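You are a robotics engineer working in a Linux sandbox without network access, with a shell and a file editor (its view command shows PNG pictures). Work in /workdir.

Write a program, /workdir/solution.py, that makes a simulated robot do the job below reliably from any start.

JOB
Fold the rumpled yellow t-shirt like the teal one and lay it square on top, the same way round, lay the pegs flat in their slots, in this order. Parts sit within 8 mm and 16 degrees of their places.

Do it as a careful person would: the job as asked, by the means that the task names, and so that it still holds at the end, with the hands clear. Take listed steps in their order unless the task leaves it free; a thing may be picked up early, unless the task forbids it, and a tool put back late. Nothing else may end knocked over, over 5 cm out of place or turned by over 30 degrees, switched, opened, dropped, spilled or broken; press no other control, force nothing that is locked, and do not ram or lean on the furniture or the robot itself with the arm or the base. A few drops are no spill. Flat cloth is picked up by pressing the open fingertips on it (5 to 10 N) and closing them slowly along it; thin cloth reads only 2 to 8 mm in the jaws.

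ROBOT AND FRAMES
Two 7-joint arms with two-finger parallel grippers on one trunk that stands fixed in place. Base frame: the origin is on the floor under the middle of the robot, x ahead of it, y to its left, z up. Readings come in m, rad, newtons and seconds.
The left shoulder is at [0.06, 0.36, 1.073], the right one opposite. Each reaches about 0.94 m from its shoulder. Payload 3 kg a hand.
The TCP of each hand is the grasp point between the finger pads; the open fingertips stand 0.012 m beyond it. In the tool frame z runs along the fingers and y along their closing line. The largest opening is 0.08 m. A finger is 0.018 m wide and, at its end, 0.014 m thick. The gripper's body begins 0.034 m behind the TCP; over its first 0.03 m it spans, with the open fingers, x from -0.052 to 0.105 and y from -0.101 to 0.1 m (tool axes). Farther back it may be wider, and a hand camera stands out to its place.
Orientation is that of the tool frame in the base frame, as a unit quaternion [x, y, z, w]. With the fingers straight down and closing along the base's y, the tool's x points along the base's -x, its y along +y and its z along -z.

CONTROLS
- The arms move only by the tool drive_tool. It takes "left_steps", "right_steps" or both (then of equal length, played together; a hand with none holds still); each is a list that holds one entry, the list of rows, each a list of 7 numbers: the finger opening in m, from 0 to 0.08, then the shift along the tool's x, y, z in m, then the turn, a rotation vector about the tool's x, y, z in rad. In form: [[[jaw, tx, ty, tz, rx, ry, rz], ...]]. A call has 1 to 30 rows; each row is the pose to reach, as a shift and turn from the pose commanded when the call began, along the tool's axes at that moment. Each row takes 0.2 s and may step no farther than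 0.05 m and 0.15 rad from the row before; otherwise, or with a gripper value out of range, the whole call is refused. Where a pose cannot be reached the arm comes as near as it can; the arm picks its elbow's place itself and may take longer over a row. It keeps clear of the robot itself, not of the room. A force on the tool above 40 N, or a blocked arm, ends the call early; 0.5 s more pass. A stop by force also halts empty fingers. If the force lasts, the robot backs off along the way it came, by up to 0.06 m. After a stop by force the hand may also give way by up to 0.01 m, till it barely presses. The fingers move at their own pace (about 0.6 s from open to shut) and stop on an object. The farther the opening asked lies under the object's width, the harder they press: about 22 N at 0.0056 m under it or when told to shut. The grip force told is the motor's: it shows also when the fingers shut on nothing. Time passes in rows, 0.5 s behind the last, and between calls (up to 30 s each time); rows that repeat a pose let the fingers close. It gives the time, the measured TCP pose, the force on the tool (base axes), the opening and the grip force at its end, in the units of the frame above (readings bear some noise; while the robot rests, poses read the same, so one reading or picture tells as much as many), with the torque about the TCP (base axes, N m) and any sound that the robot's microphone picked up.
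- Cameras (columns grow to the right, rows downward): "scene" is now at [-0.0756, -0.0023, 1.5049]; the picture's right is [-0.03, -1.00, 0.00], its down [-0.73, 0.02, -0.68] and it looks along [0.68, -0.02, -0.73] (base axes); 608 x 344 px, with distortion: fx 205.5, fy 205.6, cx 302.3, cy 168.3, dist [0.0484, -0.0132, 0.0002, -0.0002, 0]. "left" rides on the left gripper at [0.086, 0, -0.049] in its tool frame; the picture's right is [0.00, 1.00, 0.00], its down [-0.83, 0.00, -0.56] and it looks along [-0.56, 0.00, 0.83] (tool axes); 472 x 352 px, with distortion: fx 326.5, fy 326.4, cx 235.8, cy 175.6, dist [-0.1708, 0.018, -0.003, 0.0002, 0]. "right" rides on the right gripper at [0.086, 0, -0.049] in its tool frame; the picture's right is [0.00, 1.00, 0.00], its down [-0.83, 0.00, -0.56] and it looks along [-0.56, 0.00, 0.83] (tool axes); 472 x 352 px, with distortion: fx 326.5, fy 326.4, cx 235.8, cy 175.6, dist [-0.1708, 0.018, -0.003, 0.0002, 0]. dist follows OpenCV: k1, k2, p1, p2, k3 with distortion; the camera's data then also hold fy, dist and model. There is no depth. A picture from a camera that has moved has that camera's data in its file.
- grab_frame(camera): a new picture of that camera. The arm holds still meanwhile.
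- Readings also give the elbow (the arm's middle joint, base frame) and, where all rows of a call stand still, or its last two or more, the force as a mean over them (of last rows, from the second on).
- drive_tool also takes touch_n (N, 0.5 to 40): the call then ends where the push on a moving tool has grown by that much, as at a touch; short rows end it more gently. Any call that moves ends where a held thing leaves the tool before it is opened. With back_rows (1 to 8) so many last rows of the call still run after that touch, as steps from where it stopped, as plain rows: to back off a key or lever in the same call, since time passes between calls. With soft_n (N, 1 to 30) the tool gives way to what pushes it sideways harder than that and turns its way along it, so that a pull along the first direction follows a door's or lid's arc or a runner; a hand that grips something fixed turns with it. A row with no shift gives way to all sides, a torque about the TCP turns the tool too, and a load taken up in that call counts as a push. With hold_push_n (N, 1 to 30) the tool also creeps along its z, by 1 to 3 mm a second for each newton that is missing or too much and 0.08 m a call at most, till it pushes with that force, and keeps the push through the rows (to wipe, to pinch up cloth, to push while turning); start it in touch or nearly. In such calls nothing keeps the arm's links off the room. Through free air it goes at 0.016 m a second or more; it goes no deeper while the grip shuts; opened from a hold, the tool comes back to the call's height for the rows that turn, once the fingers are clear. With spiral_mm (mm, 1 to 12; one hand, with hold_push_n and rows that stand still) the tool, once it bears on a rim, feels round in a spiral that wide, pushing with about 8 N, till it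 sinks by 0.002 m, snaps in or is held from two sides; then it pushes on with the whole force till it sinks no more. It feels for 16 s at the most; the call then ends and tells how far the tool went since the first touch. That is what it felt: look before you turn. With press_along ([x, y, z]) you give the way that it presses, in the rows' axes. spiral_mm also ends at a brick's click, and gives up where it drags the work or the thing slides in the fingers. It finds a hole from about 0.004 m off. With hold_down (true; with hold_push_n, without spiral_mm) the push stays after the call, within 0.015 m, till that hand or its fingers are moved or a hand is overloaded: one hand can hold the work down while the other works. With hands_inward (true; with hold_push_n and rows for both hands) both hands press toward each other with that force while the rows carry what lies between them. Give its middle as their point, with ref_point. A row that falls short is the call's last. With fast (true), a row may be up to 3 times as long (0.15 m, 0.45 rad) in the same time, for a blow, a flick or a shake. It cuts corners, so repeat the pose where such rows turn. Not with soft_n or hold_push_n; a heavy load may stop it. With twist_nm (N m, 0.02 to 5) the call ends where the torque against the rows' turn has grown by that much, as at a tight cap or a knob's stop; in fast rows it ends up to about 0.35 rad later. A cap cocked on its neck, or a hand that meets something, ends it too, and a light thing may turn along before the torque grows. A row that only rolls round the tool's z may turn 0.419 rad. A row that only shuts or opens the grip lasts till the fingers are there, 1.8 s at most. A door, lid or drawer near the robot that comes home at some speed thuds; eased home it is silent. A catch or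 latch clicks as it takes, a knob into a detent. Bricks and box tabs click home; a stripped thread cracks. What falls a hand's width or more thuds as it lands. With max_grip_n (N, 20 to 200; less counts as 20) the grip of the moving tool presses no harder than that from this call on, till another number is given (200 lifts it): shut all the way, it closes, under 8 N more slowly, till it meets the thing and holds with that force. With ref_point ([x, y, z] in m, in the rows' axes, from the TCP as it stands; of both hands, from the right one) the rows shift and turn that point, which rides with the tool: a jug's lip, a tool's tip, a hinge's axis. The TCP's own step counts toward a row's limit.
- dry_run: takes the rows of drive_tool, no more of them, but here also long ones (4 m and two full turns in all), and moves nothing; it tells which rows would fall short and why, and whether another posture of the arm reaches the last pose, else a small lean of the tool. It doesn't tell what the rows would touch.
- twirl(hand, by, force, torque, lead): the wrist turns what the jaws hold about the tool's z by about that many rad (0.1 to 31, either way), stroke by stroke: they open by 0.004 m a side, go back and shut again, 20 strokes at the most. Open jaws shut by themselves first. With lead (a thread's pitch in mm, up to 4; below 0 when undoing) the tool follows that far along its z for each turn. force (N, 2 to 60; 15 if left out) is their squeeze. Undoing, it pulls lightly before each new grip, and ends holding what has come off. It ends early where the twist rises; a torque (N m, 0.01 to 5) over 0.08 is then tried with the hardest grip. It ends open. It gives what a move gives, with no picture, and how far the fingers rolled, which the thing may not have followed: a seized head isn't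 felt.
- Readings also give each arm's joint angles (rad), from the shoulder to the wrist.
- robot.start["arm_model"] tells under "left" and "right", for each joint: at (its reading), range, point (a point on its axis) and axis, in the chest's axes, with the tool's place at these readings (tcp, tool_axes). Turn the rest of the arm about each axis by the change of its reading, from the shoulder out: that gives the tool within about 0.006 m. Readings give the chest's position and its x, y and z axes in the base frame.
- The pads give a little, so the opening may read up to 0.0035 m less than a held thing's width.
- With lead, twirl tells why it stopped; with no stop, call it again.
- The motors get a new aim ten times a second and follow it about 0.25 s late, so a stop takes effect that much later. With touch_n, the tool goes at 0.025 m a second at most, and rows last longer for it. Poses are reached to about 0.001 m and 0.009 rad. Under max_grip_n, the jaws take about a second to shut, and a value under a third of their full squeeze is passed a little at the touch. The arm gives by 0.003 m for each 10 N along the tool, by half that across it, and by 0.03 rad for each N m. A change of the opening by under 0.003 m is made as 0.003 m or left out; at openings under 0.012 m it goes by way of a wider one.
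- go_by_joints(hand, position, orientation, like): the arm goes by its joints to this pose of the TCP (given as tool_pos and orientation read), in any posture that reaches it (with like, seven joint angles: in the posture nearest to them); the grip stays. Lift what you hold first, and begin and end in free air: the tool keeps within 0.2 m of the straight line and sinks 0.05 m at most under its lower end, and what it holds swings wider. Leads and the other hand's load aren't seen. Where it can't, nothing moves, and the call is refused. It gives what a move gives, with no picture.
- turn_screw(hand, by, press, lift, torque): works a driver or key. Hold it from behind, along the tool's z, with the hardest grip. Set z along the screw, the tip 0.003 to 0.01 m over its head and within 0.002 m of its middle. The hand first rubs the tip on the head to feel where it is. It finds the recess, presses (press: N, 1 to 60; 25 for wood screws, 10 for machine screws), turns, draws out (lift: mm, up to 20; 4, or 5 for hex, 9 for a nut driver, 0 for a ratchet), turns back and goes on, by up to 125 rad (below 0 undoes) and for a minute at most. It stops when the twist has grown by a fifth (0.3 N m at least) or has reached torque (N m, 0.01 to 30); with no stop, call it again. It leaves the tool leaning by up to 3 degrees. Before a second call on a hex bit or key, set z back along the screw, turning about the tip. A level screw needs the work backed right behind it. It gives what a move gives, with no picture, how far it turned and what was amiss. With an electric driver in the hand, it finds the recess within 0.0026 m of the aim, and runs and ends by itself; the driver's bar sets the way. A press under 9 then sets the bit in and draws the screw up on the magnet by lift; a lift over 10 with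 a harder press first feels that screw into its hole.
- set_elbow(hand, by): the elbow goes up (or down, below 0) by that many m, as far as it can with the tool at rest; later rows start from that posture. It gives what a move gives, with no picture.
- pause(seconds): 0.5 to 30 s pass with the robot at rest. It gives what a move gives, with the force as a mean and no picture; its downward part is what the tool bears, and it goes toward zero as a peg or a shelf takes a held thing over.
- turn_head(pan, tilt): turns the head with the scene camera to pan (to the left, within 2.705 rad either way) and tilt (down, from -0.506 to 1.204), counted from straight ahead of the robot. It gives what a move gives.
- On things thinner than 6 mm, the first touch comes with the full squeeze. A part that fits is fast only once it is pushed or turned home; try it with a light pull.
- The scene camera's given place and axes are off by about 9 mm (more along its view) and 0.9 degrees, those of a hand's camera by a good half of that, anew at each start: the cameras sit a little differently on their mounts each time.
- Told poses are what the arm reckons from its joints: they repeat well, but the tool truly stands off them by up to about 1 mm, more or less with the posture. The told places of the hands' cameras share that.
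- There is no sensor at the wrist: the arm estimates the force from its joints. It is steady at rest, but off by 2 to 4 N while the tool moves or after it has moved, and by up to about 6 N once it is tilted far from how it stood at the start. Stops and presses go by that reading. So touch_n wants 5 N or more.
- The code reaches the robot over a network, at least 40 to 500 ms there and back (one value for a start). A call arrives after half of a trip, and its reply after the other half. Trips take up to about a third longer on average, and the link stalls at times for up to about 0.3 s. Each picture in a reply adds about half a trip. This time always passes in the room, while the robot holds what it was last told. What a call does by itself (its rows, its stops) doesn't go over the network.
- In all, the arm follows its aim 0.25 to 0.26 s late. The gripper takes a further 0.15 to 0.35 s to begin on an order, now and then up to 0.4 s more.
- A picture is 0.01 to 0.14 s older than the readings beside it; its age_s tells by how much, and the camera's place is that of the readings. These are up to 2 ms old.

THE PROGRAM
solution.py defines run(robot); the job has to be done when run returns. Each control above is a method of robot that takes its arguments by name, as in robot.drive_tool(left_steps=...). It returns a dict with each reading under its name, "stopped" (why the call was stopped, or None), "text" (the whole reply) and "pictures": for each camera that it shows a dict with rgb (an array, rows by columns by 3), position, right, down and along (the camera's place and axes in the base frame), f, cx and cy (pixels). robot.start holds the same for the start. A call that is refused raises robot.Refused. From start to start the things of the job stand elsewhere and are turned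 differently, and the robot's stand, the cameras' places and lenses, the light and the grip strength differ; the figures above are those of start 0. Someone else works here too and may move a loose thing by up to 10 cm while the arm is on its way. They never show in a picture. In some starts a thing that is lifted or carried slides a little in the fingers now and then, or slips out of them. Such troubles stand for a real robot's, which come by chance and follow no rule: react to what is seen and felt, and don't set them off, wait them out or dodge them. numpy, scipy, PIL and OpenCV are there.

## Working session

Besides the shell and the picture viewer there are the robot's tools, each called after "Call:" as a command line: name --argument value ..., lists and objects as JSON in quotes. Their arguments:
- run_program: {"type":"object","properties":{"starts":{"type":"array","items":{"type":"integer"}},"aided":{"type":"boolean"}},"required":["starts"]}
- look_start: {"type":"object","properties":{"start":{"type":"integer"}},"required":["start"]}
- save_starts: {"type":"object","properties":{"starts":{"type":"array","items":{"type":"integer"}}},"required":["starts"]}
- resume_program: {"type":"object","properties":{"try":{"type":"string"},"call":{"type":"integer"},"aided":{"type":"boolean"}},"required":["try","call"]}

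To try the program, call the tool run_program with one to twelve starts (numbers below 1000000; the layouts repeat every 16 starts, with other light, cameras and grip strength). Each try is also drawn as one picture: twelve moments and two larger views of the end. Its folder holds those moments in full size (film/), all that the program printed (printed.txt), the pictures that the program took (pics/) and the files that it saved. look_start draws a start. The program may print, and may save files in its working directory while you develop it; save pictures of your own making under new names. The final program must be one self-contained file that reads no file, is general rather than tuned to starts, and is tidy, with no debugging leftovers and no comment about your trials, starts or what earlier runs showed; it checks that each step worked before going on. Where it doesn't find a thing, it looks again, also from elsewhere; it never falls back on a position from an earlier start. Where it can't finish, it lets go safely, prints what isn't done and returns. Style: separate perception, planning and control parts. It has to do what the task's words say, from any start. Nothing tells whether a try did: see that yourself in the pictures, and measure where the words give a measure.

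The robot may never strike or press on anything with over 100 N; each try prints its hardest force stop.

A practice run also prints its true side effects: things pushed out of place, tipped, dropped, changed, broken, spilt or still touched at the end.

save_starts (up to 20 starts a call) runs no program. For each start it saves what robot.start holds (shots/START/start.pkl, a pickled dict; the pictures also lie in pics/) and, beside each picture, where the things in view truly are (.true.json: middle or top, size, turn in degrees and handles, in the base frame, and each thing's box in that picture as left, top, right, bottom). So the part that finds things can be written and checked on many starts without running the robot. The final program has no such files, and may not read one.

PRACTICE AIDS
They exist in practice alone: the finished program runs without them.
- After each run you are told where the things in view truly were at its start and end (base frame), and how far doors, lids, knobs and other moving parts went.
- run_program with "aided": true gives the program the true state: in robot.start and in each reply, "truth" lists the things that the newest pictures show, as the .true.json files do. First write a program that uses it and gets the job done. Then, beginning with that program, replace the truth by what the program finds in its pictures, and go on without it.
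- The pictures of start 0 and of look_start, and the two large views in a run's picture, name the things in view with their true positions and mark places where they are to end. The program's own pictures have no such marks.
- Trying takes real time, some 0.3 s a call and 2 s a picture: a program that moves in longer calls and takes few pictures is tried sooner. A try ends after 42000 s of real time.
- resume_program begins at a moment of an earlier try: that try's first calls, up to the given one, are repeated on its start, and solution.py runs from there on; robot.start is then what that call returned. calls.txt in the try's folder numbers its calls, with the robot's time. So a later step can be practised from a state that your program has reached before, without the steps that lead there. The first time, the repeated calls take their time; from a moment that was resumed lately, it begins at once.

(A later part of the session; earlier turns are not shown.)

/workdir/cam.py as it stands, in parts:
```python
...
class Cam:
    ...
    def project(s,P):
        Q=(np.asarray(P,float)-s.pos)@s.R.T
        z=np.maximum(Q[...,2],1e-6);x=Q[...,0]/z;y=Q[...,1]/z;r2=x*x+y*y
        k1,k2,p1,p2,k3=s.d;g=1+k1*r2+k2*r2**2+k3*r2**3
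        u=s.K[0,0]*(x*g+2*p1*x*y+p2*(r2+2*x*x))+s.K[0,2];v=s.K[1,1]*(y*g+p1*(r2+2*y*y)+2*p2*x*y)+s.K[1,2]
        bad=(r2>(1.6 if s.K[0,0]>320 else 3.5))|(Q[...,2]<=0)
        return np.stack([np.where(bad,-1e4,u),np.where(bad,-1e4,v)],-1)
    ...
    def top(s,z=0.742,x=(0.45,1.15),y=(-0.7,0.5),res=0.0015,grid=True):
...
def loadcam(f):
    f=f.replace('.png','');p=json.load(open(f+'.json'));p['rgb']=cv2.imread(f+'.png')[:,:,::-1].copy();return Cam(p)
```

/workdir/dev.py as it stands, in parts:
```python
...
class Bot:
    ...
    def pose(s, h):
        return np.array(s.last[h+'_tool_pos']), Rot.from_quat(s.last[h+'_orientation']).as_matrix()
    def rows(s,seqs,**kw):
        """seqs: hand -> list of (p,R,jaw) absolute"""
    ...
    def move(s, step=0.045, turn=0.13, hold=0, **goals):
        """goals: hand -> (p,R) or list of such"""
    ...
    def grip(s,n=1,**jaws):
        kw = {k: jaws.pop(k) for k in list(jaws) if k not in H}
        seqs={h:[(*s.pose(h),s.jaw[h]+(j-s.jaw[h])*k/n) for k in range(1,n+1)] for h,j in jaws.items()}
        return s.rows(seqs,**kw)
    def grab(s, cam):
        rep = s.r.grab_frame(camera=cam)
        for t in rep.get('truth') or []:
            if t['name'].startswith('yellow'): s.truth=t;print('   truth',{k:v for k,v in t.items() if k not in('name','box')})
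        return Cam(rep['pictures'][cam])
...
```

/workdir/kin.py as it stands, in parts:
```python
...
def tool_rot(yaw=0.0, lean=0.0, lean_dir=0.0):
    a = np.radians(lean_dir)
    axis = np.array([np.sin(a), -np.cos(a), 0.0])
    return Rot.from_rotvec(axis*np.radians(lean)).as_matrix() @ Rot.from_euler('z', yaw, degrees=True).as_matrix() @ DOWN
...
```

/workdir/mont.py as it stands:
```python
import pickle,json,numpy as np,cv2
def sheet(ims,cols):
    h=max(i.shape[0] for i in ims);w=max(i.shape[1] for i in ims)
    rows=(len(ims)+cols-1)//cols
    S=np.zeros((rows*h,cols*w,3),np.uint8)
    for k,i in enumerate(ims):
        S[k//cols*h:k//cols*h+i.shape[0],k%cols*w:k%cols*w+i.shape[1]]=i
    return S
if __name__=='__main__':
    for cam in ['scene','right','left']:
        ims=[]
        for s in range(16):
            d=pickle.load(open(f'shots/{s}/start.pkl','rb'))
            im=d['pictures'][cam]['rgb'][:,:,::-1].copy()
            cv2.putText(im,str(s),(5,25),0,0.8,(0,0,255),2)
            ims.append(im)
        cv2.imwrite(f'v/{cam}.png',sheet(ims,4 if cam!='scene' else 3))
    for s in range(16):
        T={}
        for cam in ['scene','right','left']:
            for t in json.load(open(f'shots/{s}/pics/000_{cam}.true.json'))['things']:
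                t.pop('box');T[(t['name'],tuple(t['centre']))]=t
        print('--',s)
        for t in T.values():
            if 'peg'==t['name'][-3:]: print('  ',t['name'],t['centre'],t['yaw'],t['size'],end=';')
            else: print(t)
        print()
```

View /workdir/v/a.png

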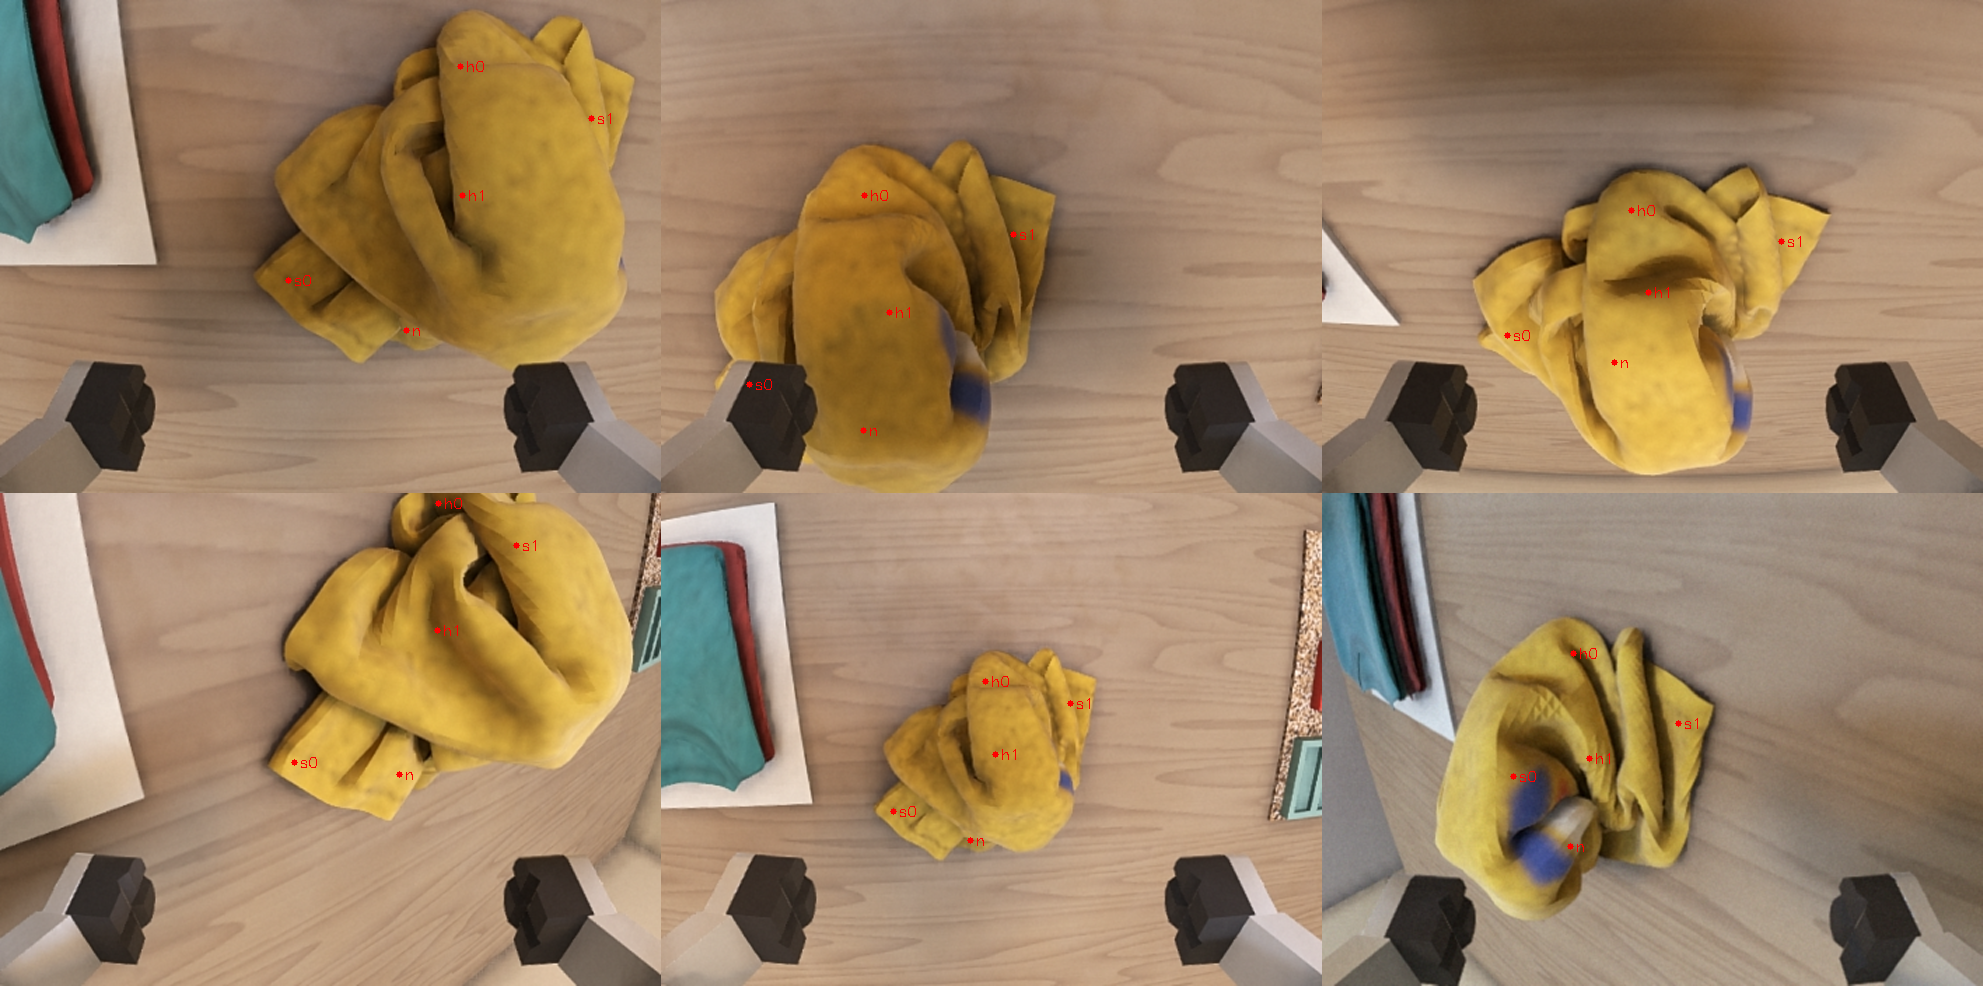

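```bash
cd /workdir; cat >> dev.py <<'E'
SH={'left':np.array([0.06,0.36]),'right':np.array([0.06,-0.36])}
def start_no():
    import re
    return int(re.search(r'start(\d+)',os.getcwd()).group(1))
def grot(yaw,lean):
    """closing line level; camera side towards yaw+180; tips lean towards yaw"""
    return tool_rot(yaw,lean,yaw)
def tip_pose(xy,R,z):
    """TCP pose with the fingertips' lowest edge at height z over xy"""
    p=np.array([xy[0],xy[1],z+0.009*abs(R[2,0])])-0.012*R[:,2]
    return p,R
def pinch(b,g,opening=0.04,z=0.74,n=4,push=7,above=0.06):
    for h in g:b.jaw[h]=opening
    b.move(**{h:[(tip_pose(xy,R,z+0.006)[0]+np.array([0,0,above]),R),tip_pose(xy,R,z+0.006)] for h,(xy,R) in g.items()})
    b.rows({h:[(*b.pose(h),opening)]*4+[(*b.pose(h),opening*(1-k/n)) for k in range(1,n+1)] for h in g},hold_push_n=push)
E
cat > solution.py <<'E'
import sys; sys.path.insert(0,'/workdir')
from dev import *
def run(robot):
    b = Bot(robot); s=start_no(); print(time.strftime('%X'))
    RL=grot(-30,18);RR=grot(10,20)
    b.move(left=([0.70,0.0,0.92],RL),right=([0.82,-0.24,0.92],RR))
    op={1:0.04,2:0.03,3:0.05,4:0.04}[s]
    pl={1:(0.762,-0.043),2:(0.762,-0.043),3:(0.766,-0.049),4:(0.78,-0.048)}[s]
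    pr={1:(0.875,-0.222),2:(0.875,-0.222),3:(0.88,-0.215),4:(0.89,-0.205)}[s]
    pinch(b,{'left':(pl,RL),'right':(pr,RR)},op)
    b.move(left=[([0.74,0.0,0.85],RL),([0.58,0.12,1.27],grot(-30,18))],right=[([0.82,-0.24,0.85],RR),([0.58,-0.24,1.27],grot(30,18))])
    b.grab('scene');b.grab('left');b.grab('right')
    b.move(left=([0.58,0.16,1.27],None),right=([0.58,-0.28,1.27],None))
    b.grab('scene')
    print(time.strftime('%X'))
E
```

```text
(no output)
```

Call:
run_program --starts '[1,2,3,4]' --aided true

```text
start 1: the program ran to its end; ended at 27 s after 9 calls; force stops 0; side effects: line tee is still touched; picture: runs/006_start1/film.png
truly, at the start (base frame, m): yellow t-shirt middle [0.821, -0.126, 0.772], its own corners (two of the hem, then the upper outer ends) [[0.742, -0.13, 0.741], [0.814, -0.122, 0.741], [0.87, -0.225, 0.741], [0.766, -0.049, 0.741]], the middle of its top edge [0.905, -0.149, 0.745], 21% lying open; peg holder middle [0.864, 0.285, 0.753], turned -90.0 degrees; red peg middle [0.748, 0.352, 0.754], turned -6.0 degrees; red peg middle [0.747, 0.286, 0.754], turned -176.0 degrees; red peg middle [0.747, 0.22, 0.754], turned 5.0 degrees; red peg middle [0.645, 0.327, 0.754], turned 169.0 degrees; red peg middle [0.644, 0.247, 0.754], turned -14.0 degrees
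truly, at the end (base frame, m): yellow t-shirt middle [0.579, -0.066, 1.147], its own corners (two of the hem, then the upper outer ends) [[0.585, 0.077, 0.948], [0.579, -0.22, 0.953], [0.58, -0.279, 1.262], [0.59, 0.154, 1.252]], the middle of its top edge [0.584, -0.071, 1.155], 16% lying open; peg holder middle [0.864, 0.285, 0.753], turned -90.0 degrees; red peg middle [0.748, 0.352, 0.754], turned -6.0 degrees; red peg middle [0.747, 0.286, 0.754], turned -176.0 degrees; red peg middle [0.747, 0.22, 0.754], turned 5.0 degrees; red peg middle [0.645, 0.327, 0.754], turned 169.0 degrees; red peg middle [0.644, 0.247, 0.754], turned -14.0 degrees
14:26:30
[3.5] 10 rows 7s   | l [0.7   0.001 0.92 ] err 1mm 0deg F[0.1, 0.1, -1.9] o0.0801 | r [ 0.82  -0.239  0.921] err 1mm 0deg F[2.9, 1.0, 1.0] o0.0801
[6.0] 5 rows 31s   | l [ 0.76  -0.042  0.761] err 2mm 0deg F[-0.6, 0.9, -1.4] o0.0399 | r [ 0.871 -0.223  0.761] err 1mm 0deg F[1.4, 1.0, 0.4] o0.0399
[19.5] 8 rows 405s  {'hold_push_n': 7} | l [ 0.762 -0.046  0.758] err 5mm 1deg F[-1.8, -1.4, 6.6] o0.0032 | r [ 0.875 -0.222  0.757] err 6mm 1deg F[1.3, 1.1, 7.7] o0.0032
[23.9] 14 rows 61s   | l [0.582 0.119 1.266] err 4mm 0deg F[-0.9, 1.6, -2.8] o0.0028 | r [ 0.583 -0.239  1.266] err 5mm 0deg F[1.3, -0.8, 1.1] o0.0032
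   truth {'centre': [0.581, -0.065, 1.115], 'corners': [[0.567, -0.251, 1.248], [0.607, -0.235, 1.251], [0.6, 0.115, 1.241], [0.558, 0.129, 1.176]], 'top_z': 1.269, 'own_corners': [[0.586, 0.083, 0.927], [0.572, -0.22, 0.939], [0.583, -0.239, 1.258], [0.592, 0.114, 1.249]], 'lies_open': 0.25, 'neck': [0.654, -0.089, 1.124]}
   truth {'centre': [0.583, -0.066, 1.115], 'corners': [[0.567, -0.251, 1.247], [0.607, -0.235, 1.251], [0.6, 0.115, 1.241], [0.559, 0.128, 1.176]], 'top_z': 1.269, 'own_corners': [[0.599, 0.082, 0.927], [0.578, -0.221, 0.939], [0.583, -0.239, 1.258], [0.592, 0.114, 1.249]], 'lies_open': 0.25, 'neck': [0.655, -0.089, 1.125]}
   truth {'centre': [0.583, -0.065, 1.115], 'corners': [[0.567, -0.251, 1.247], [0.607, -0.235, 1.25], [0.6, 0.115, 1.241], [0.56, 0.128, 1.176]], 'top_z': 1.268, 'own_corners': [[0.593, 0.082, 0.927], [0.577, -0.22, 0.939], [0.583, -0.239, 1.258], [0.592, 0.114, 1.249]], 'lies_open': 0.25, 'neck': [0.655, -0.089, 1.125]}
[26.3] 1 rows 13s   | l [0.58 0.16 1.27] err 0mm 0deg F[0.1, 0.6, -1.9] o0.0028 | r [ 0.58 -0.28  1.27] err 0mm 0deg F[1.2, 3.1, 1.5] o0.0032
   truth {'centre': [0.578, -0.066, 1.147], 'corners': [[0.565, -0.291, 1.262], [0.603, -0.272, 1.253], [0.596, 0.153, 1.251], [0.57, 0.166, 1.258]], 'top_z': 1.272, 'own_corners': [[0.58, 0.076, 0.948], [0.567, -0.22, 0.953], [0.58, -0.279, 1.262], [0.59, 0.154, 1.252]], 'lies_open': 0.16, 'neck': [0.583, -0.07, 1.155]}
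14:35:31

start 2: the program ran to its end; ended at 17 s after 9 calls; force stops 0; side effects: line tee is still touched; picture: runs/006_start2/film.png
truly, at the start (base frame, m): yellow t-shirt middle [0.821, -0.126, 0.772], its own corners (two of the hem, then the upper outer ends) [[0.742, -0.13, 0.741], [0.814, -0.122, 0.741], [0.87, -0.224, 0.741], [0.766, -0.049, 0.741]], the middle of its top edge [0.905, -0.148, 0.745], 21% lying open; peg holder middle [0.863, 0.295, 0.753], turned -90.0 degrees; red peg middle [0.746, 0.361, 0.754], turned -6.0 degrees; red peg middle [0.746, 0.295, 0.754], turned -176.0 degrees; red peg middle [0.746, 0.229, 0.754], turned 5.0 degrees; red peg middle [0.643, 0.335, 0.754], turned 169.0 degrees; red peg middle [0.643, 0.255, 0.754], turned -14.0 degrees; cork mat middle [0.758, 0.295, 0.743], turned -90.0 degrees
truly, at the end (base frame, m): yellow t-shirt middle [0.582, -0.062, 1.143], its own corners (two of the hem, then the upper outer ends) [[0.574, 0.08, 0.95], [0.569, -0.216, 0.954], [0.589, -0.274, 1.238], [0.589, 0.154, 1.259]], the middle of its top edge [0.602, -0.064, 1.139], 18% lying open; peg holder middle [0.863, 0.295, 0.753], turned -90.0 degrees; red peg middle [0.746, 0.361, 0.754], turned -6.0 degrees; red peg middle [0.746, 0.295, 0.754], turned -176.0 degrees; red peg middle [0.746, 0.229, 0.754], turned 5.0 degrees; red peg middle [0.643, 0.335, 0.754], turned 169.0 degrees; red peg middle [0.643, 0.255, 0.754], turned -14.0 degrees
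14:26:28
[2.7] 10 rows 7s   | l [ 0.7   -0.001  0.92 ] err 1mm 0deg F[0.1, 0.7, 1.3] o0.0799 | r [ 0.82  -0.24   0.919] err 1mm 0deg F[-0.5, -1.1, -0.4] o0.0799
[4.4] 5 rows 17s   | l [ 0.76  -0.041  0.76 ] err 1mm 0deg F[0.0, 1.7, 0.3] o0.0297 | r [ 0.871 -0.222  0.762] err 2mm 0deg F[-1.5, -1.4, 0.9] o0.03
[12.2] 8 rows 175s  {'hold_push_n': 7} | l [ 0.762 -0.043  0.756] err 5mm 0deg F[-1.4, 0.0, 7.1] o0.0027 | r [ 0.874 -0.22   0.756] err 6mm 0deg F[-0.8, 0.2, 4.7] o0.0024
[15.7] 14 rows 61s   | l [0.577 0.119 1.266] err 5mm 0deg F[-1.2, 0.6, 2.0] o0.0027 | r [ 0.578 -0.239  1.266] err 4mm 0deg F[-1.6, -1.8, -0.3] o0.0022
   truth {'centre': [0.578, -0.061, 1.113], 'corners': [[0.608, -0.238, 1.239], [0.596, 0.115, 1.233], [0.561, 0.123, 1.183], [0.571, -0.248, 1.246]], 'top_z': 1.265, 'own_corners': [[0.567, 0.09, 0.93], [0.563, -0.211, 0.933], [0.59, -0.238, 1.235], [0.586, 0.114, 1.255]], 'lies_open': 0.25, 'neck': [0.655, -0.074, 1.114]}
   truth {'centre': [0.581, -0.061, 1.112], 'corners': [[0.608, -0.238, 1.238], [0.597, 0.115, 1.233], [0.567, 0.128, 1.182], [0.572, -0.248, 1.246]], 'top_z': 1.265, 'own_corners': [[0.569, 0.09, 0.93], [0.56, -0.212, 0.934], [0.59, -0.238, 1.234], [0.586, 0.114, 1.255]], 'lies_open': 0.25, 'neck': [0.653, -0.074, 1.111]}
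   truth {'centre': [0.584, -0.061, 1.112], 'corners': [[0.608, -0.238, 1.238], [0.597, 0.115, 1.233], [0.568, 0.127, 1.182], [0.572, -0.248, 1.246]], 'top_z': 1.265, 'own_corners': [[0.583, 0.088, 0.929], [0.562, -0.211, 0.933], [0.59, -0.238, 1.234], [0.586, 0.114, 1.255]], 'lies_open': 0.23, 'neck': [0.651, -0.075, 1.111]}
[16.8] 1 rows 10s   | l [0.58 0.16 1.27] err 1mm 0deg F[0.0, -0.9, 0.9] o0.0027 | r [ 0.58 -0.28  1.27] err 1mm 0deg F[-1.2, 0.3, -1.4] o0.0022
   truth {'centre': [0.581, -0.061, 1.143], 'corners': [[0.607, -0.275, 1.238], [0.593, 0.158, 1.25], [0.569, 0.166, 1.257], [0.573, -0.286, 1.248]], 'top_z': 1.269, 'own_corners': [[0.573, 0.079, 0.95], [0.569, -0.214, 0.953], [0.589, -0.274, 1.238], [0.589, 0.154, 1.259]], 'lies_open': 0.18, 'neck': [0.601, -0.064, 1.138]}
14:31:09

start 3: the program ran to its end; ended at 23 s after 9 calls; force stops 0; side effects: line tee is still touched; picture: runs/006_start3/film.png
truly, at the start (base frame, m): yellow t-shirt middle [0.821, -0.126, 0.772], its own corners (two of the hem, then the upper outer ends) [[0.742, -0.13, 0.741], [0.814, -0.122, 0.741], [0.87, -0.225, 0.741], [0.766, -0.049, 0.741]], the middle of its top edge [0.905, -0.149, 0.745], 21% lying open; peg holder middle [0.863, 0.295, 0.753], turned -90.0 degrees; red peg middle [0.746, 0.361, 0.754], turned -6.0 degrees; red peg middle [0.746, 0.295, 0.754], turned -176.0 degrees; red peg middle [0.746, 0.229, 0.754], turned 5.0 degrees; red peg middle [0.643, 0.335, 0.754], turned 169.0 degrees; red peg middle [0.643, 0.255, 0.754], turned -14.0 degrees; cork mat middle [0.758, 0.295, 0.743], turned -90.0 degrees
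truly, at the end (base frame, m): yellow t-shirt middle [0.585, -0.04, 1.187], its own corners (two of the hem, then the upper outer ends) [[0.571, 0.098, 1.002], [0.571, -0.18, 1.005], [0.587, -0.286, 1.248], [0.584, 0.157, 1.252]], the middle of its top edge [0.596, -0.047, 1.164], 15% lying open; peg holder middle [0.863, 0.295, 0.753], turned -90.0 degrees; red peg middle [0.746, 0.361, 0.754], turned -6.0 degrees; red peg middle [0.746, 0.295, 0.754], turned -176.0 degrees; red peg middle [0.746, 0.229, 0.754], turned 5.0 degrees; red peg middle [0.643, 0.335, 0.754], turned 169.0 degrees; red peg middle [0.643, 0.255, 0.754], turned -14.0 degrees
14:26:28
[3.6] 10 rows 8s   | l [0.699 0.    0.92 ] err 1mm 0deg F[0.5, 1.3, -1.8] o0.08 | r [ 0.82  -0.239  0.921] err 2mm 0deg F[-0.1, 2.1, 0.5] o0.08
[5.7] 5 rows 20s   | l [ 0.763 -0.047  0.76 ] err 0mm 0deg F[-0.2, 1.3, -0.9] o0.0499 | r [ 0.877 -0.215  0.76 ] err 1mm 0deg F[0.4, 2.7, 2.3] o0.0502
[14.4] 8 rows 215s  {'hold_push_n': 7} | l [ 0.766 -0.05   0.758] err 5mm 0deg F[-0.1, -0.2, 7.0] o0.0065 | r [ 0.879 -0.214  0.759] err 3mm 1deg F[-0.5, 3.2, 6.8] o0.0037
[19.0] 14 rows 86s   | l [0.582 0.119 1.265] err 6mm 0deg F[-0.5, 1.6, -0.7] o0.0065 | r [ 0.582 -0.239  1.266] err 4mm 0deg F[-0.9, 2.0, 1.5] o0.0031
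   truth {'centre': [0.589, -0.045, 1.157], 'corners': [[0.571, -0.257, 1.256], [0.61, -0.26, 1.255], [0.629, 0.12, 1.222], [0.558, 0.122, 1.22]], 'top_z': 1.276, 'own_corners': [[0.566, 0.113, 0.979], [0.571, -0.19, 0.966], [0.581, -0.263, 1.243], [0.586, 0.119, 1.246]], 'lies_open': 0.17, 'neck': [0.603, -0.043, 1.127]}
   truth {'centre': [0.59, -0.045, 1.157], 'corners': [[0.571, -0.257, 1.256], [0.61, -0.26, 1.255], [0.63, 0.12, 1.223], [0.558, 0.122, 1.22]], 'top_z': 1.276, 'own_corners': [[0.569, 0.114, 0.979], [0.572, -0.19, 0.966], [0.581, -0.263, 1.243], [0.586, 0.119, 1.246]], 'lies_open': 0.17, 'neck': [0.603, -0.043, 1.127]}
   truth {'centre': [0.59, -0.045, 1.157], 'corners': [[0.571, -0.257, 1.256], [0.61, -0.26, 1.255], [0.63, 0.12, 1.223], [0.558, 0.122, 1.22]], 'top_z': 1.276, 'own_corners': [[0.57, 0.114, 0.979], [0.572, -0.19, 0.966], [0.581, -0.263, 1.243], [0.586, 0.119, 1.246]], 'lies_open': 0.17, 'neck': [0.603, -0.043, 1.127]}
[22.2] 1 rows 20s   | l [0.58  0.157 1.27 ] err 3mm 0deg F[1.1, -5.0, -1.7] o0.0068 | r [ 0.58  -0.277  1.27 ] err 3mm 1deg F[0.3, 8.3, 1.5] o0.0047
   truth {'centre': [0.585, -0.04, 1.187], 'corners': [[0.567, -0.288, 1.257], [0.601, -0.286, 1.26], [0.611, 0.153, 1.243], [0.566, 0.168, 1.262]], 'top_z': 1.286, 'own_corners': [[0.572, 0.099, 1.002], [0.57, -0.18, 1.005], [0.587, -0.286, 1.248], [0.584, 0.157, 1.252]], 'lies_open': 0.16, 'neck': [0.597, -0.047, 1.164]}
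14:32:58

start 4: the program ran to its end; ended at 22 s after 9 calls; force stops 0; side effects: line tee is still touched; picture: runs/006_start4/film.png
truly, at the start (base frame, m): yellow t-shirt middle [0.821, -0.126, 0.772], its own corners (two of the hem, then the upper outer ends) [[0.742, -0.13, 0.741], [0.814, -0.122, 0.741], [0.87, -0.225, 0.741], [0.766, -0.049, 0.741]], the middle of its top edge [0.905, -0.149, 0.745], 21% lying open; peg holder middle [0.863, 0.295, 0.753], turned -90.0 degrees; red peg middle [0.746, 0.361, 0.754], turned -6.0 degrees; red peg middle [0.746, 0.295, 0.754], turned -176.0 degrees; red peg middle [0.746, 0.229, 0.754], turned 5.0 degrees; red peg middle [0.643, 0.335, 0.754], turned 169.0 degrees; red peg middle [0.643, 0.255, 0.754], turned -14.0 degrees
truly, at the end (base frame, m): yellow t-shirt middle [0.571, -0.048, 1.19], its own corners (two of the hem, then the upper outer ends) [[0.552, 0.076, 1.003], [0.542, -0.19, 1.016], [0.564, -0.286, 1.26], [0.573, 0.162, 1.247]], the middle of its top edge [0.571, -0.046, 1.18], 16% lying open; peg holder middle [0.863, 0.295, 0.753], turned -90.0 degrees; red peg middle [0.746, 0.361, 0.754], turned -6.0 degrees; red peg middle [0.746, 0.295, 0.754], turned -176.0 degrees; red peg middle [0.746, 0.229, 0.754], turned 5.0 degrees; red peg middle [0.643, 0.335, 0.754], turned 169.0 degrees; red peg middle [0.643, 0.255, 0.754], turned -14.0 degrees
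14:26:29
[3.7] 11 rows 8s   | l [0.7  0.   0.92] err 1mm 0deg F[-0.1, -1.2, 0.4] o0.0799 | r [ 0.82  -0.238  0.921] err 2mm 0deg F[1.3, 0.4, -0.5] o0.0799
[6.3] 5 rows 30s   | l [ 0.777 -0.046  0.761] err 1mm 0deg F[-0.2, -0.4, 1.8] o0.04 | r [ 0.886 -0.207  0.76 ] err 1mm 0deg F[1.1, 1.4, 1.3] o0.04
[15.9] 8 rows 241s  {'hold_push_n': 7} | l [ 0.78  -0.048  0.759] err 4mm 0deg F[-0.8, -1.2, 7.4] o0.0067 | r [ 0.89  -0.205  0.757] err 6mm 0deg F[-0.5, 3.2, 6.9] o0.0038
[19.5] 14 rows 73s   | l [0.579 0.119 1.266] err 4mm 0deg F[0.4, -1.1, -0.8] o0.0036 | r [ 0.581 -0.238  1.263] err 7mm 1deg F[2.4, 1.4, -0.2] o0.0038
   truth {'centre': [0.577, -0.048, 1.165], 'corners': [[0.579, -0.263, 1.245], [0.62, 0.124, 1.235], [0.552, 0.136, 1.21], [0.556, -0.262, 1.245]], 'top_z': 1.272, 'own_corners': [[0.559, 0.091, 0.972], [0.558, -0.206, 0.987], [0.567, -0.253, 1.254], [0.573, 0.129, 1.244]], 'lies_open': 0.15, 'neck': [0.589, -0.042, 1.146]}
   truth {'centre': [0.579, -0.048, 1.165], 'corners': [[0.579, -0.263, 1.245], [0.62, 0.124, 1.235], [0.552, 0.135, 1.21], [0.556, -0.262, 1.245]], 'top_z': 1.272, 'own_corners': [[0.565, 0.091, 0.971], [0.549, -0.204, 0.987], [0.567, -0.253, 1.254], [0.573, 0.129, 1.244]], 'lies_open': 0.15, 'neck': [0.593, -0.043, 1.146]}
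   truth {'centre': [0.576, -0.048, 1.165], 'corners': [[0.579, -0.263, 1.245], [0.62, 0.124, 1.235], [0.552, 0.135, 1.21], [0.556, -0.262, 1.245]], 'top_z': 1.272, 'own_corners': [[0.558, 0.092, 0.972], [0.549, -0.206, 0.987], [0.567, -0.253, 1.254], [0.574, 0.129, 1.244]], 'lies_open': 0.16, 'neck': [0.593, -0.043, 1.146]}
[21.7] 1 rows 21s   | l [0.578 0.152 1.27 ] err 8mm 1deg F[-0.6, -18.3, -1.1] o0.0038 | r [ 0.58  -0.273  1.272] err 7mm 1deg F[1.7, 18.1, -1.1] o0.004
   truth {'centre': [0.569, -0.048, 1.191], 'corners': [[0.571, -0.296, 1.248], [0.609, 0.148, 1.237], [0.554, 0.164, 1.252], [0.551, -0.285, 1.249]], 'top_z': 1.279, 'own_corners': [[0.551, 0.076, 1.003], [0.533, -0.186, 1.017], [0.564, -0.286, 1.259], [0.573, 0.162, 1.247]], 'lies_open': 0.18, 'neck': [0.569, -0.045, 1.18]}
14:33:10
```

```bash
cd /workdir; cat > show.py <<'E'
"""show.py RUN [raw|top] [slice] [starts]"""
import sys,glob,cv2,os,re
from cam import *
from mont import sheet
def dirs(run):
    if run=='-': run=os.path.basename(sorted(glob.glob('/workdir/runs/*'))[-1])[:3]
    return sorted(glob.glob(f'/workdir/runs/{int(run):03d}_*'),key=lambda d:int(re.search(r'start(\d+)',d).group(1)))
if __name__=='__main__':
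    a=sys.argv[1:]+[None]*6
    mode=a[1] or 'raw';ims=[];n=0
    for d in dirs(a[0] or '-'):
        st=re.search(r'start(\d+)',d).group(1)
        if a[3] and a[3]!='-' and st not in a[3].split(','):continue
        fs=[f for f in sorted(glob.glob(d+'/pics/*.png')) if '/000_' not in f]
        if a[2]: fs=[f for sl in a[2].split(',') for f in (lambda r:r if isinstance(r,list) else [r])(eval('fs['+sl+']'))]
        n=max(n,len(fs))
        for f in fs:
            if mode=='top': im=loadcam(f).top(x=(.45,1.15),y=(-.45,.35),res=.0017)
            elif mode=='front':
                c=loadcam(f);Z,Y=np.meshgrid(np.arange(1.4,.75,-.0017),np.arange(.3,-.45,-.0017),indexing='ij')
                uv=c.project(np.stack([Y*0+.58,Y,Z],-1)).astype(np.float32);im=cv2.remap(c.rgb,uv[...,0],uv[...,1],cv2.INTER_CUBIC)[:,:,::-1]
            else:
                im=cv2.imread(f)
                if 'scene' in f: im=im[:,68:540]
            im=im.copy();cv2.putText(im,st+':'+os.path.basename(f)[:-4],(30,30),0,.5,(0,0,255),1);ims.append(im)
    cv2.imwrite('/workdir/v/a.png',sheet(ims,int(a[4]) if a[4] else min(len(ims),4 if len(ims)>6 or len(ims)==4 else 3)))
E
python3 show.py - front 0,-1
```

```text
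(no output)
```

View /workdir/v/a.png

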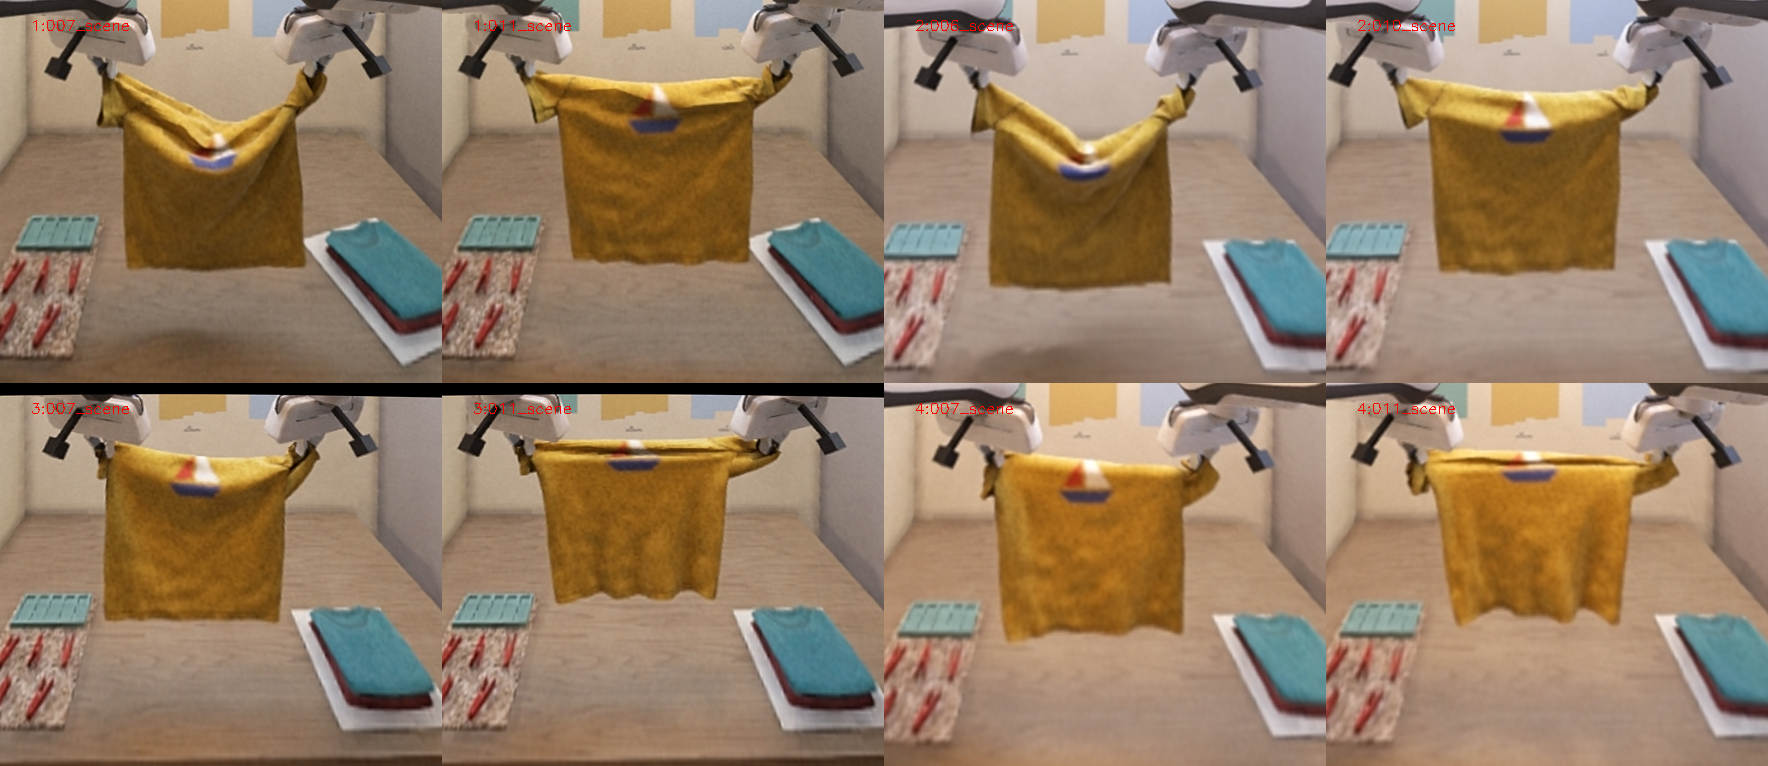

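```bash
cd /workdir
cat >> dev.py <<'E'
def log_to_file():
    sys.stdout=open('log.txt','w',buffering=1)
def pinch2(b,g,opening=0.04,z=0.74,mode='push',n=2,push=7,above=0.05,depth=0.0):
    for h in g:b.jaw[h]=opening[h] if isinstance(opening,dict) else opening
    op=dict(b.jaw)
    up=np.array([0,0,above])
    if mode=='push':
        b.move(**{h:[(tip_pose(xy,R,z)[0]+up,R),tip_pose(xy,R,z+0.012),tip_pose(xy,R,z+0.003)] for h,(xy,R) in g.items()})
        b.rows({h:[(*b.pose(h),op[h])]+[(*b.pose(h),op[h]*(1-k/n)) for k in range(1,n+1)] for h in g},hold_push_n=push)
    else:
        b.move(**{h:[(tip_pose(xy,R,z)[0]+up,R),tip_pose(xy,R,z+0.012),tip_pose(xy,R,z+0.003),tip_pose(xy,R,z-depth)] for h,(xy,R) in g.items()})
        b.grip(n,**{h:0 for h in g})
def survey(b,h='right',x=0.5,y=-0.12,z=1.2,lean=-8):
    b.move(**{h:([x,y,z],grot(0,lean))});return b.grab(h)
E
cat > solution.py <<'E'
import sys; sys.path.insert(0,'/workdir')
from dev import *
def run(robot):
    log_to_file()
    b = Bot(robot); s=start_no(); print(time.strftime('%X'))
    RL=grot(-30,18);RR=grot(10,20)
    b.jaw={'left':.035,'right':.035}
    b.move(left=([0.70,0.0,0.92],RL),right=([0.82,-0.24,0.92],RR))
    mode,n=[('push',1),('push',3),('pos',1),('pos',3)][s%4]
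    pinch2(b,{'left':((0.762,-0.043),RL),'right':((0.875,-0.222),RR)},0.035,mode=mode,n=n)
    yc=-0.06
    def both(x,z,w,lean,yaw=25): return ([x,yc+w/2,z],grot(-yaw,lean)),([x,yc-w/2,z],grot(yaw,lean))
    def path(L,**kw): return b.move(left=[l[0] for l in L],right=[l[1] for l in L],**kw)
    path([(([0.74,0.0,0.85],RL),([0.82,-0.24,0.85],RR)),both(0.58,1.2,0.36,15),both(0.48,1.15,0.43,10)])
    b.grab('scene')
    path([both(0.50,0.98,0.43,10),both(0.66,0.86,0.43,10,15),both(0.86,0.80,0.42,22,5)])
    b.grip(left=0.04,right=0.04)
    b.move(left=[([0.82,0.17,0.92],None),([0.55,0.30,1.05],grot(0,0))],right=[([0.82,-0.29,0.92],None),([0.52,-0.10,1.18],grot(0,-10))])
    b.grab('right')
    c=np.array(b.truth['own_corners'])[:2,:2];c=c[np.argsort(-c[:,1])]
    u=(c[0]-c[1])/np.linalg.norm(c[0]-c[1]);v=np.array([u[1],-u[0]]);yaw=np.degrees(np.arctan2(v[1],v[0]));mid=c.mean(0)
    var=s//4
    if var==0:   # both corners
        g={'left':(c[0],grot(yaw-45,0)),'right':(c[1],grot(yaw+45,0))};l0=0
    elif var==1:
        g={'left':(mid+u*0.092,grot(yaw,0)),'right':(c[1],grot(yaw+45,0))};l0=0
    else:
        g={'left':(mid+u*0.092,grot(yaw,30)),'right':(c[1],grot(yaw,30))};l0=30
    pinch2(b,g,0.035,mode=mode,n=n,above=0.08)
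    w=np.linalg.norm(g['left'][0]-g['right'][0])-0.03
    yr=yc-0.14;Y={'left':yr+w,'right':yr};yw={0:(-45,45),1:(0,45),2:(0,0)}[var]
    def hem(x,z,lean): return tuple(([x,Y[h],z],tool_rot(a,lean,0)) for h,a in zip(H,yw))
    path([hem(0.62,0.88,l0),hem(0.70,1.27,10)])
    b.grab('scene')
    path([hem(0.86,1.22,40),hem(0.80,1.08,35),hem(0.58,0.86,30),hem(0.42,0.775,l0)])
    b.grab('scene')
    b.grip(right=0.04)
    b.move(right=[([0.40,-0.25,0.9],None),([0.56,-0.17,1.15],grot(0,-15))])
    b.grab('right');b.grab('left')
    print(time.strftime('%X'))
E
```

```text
(no output)
```

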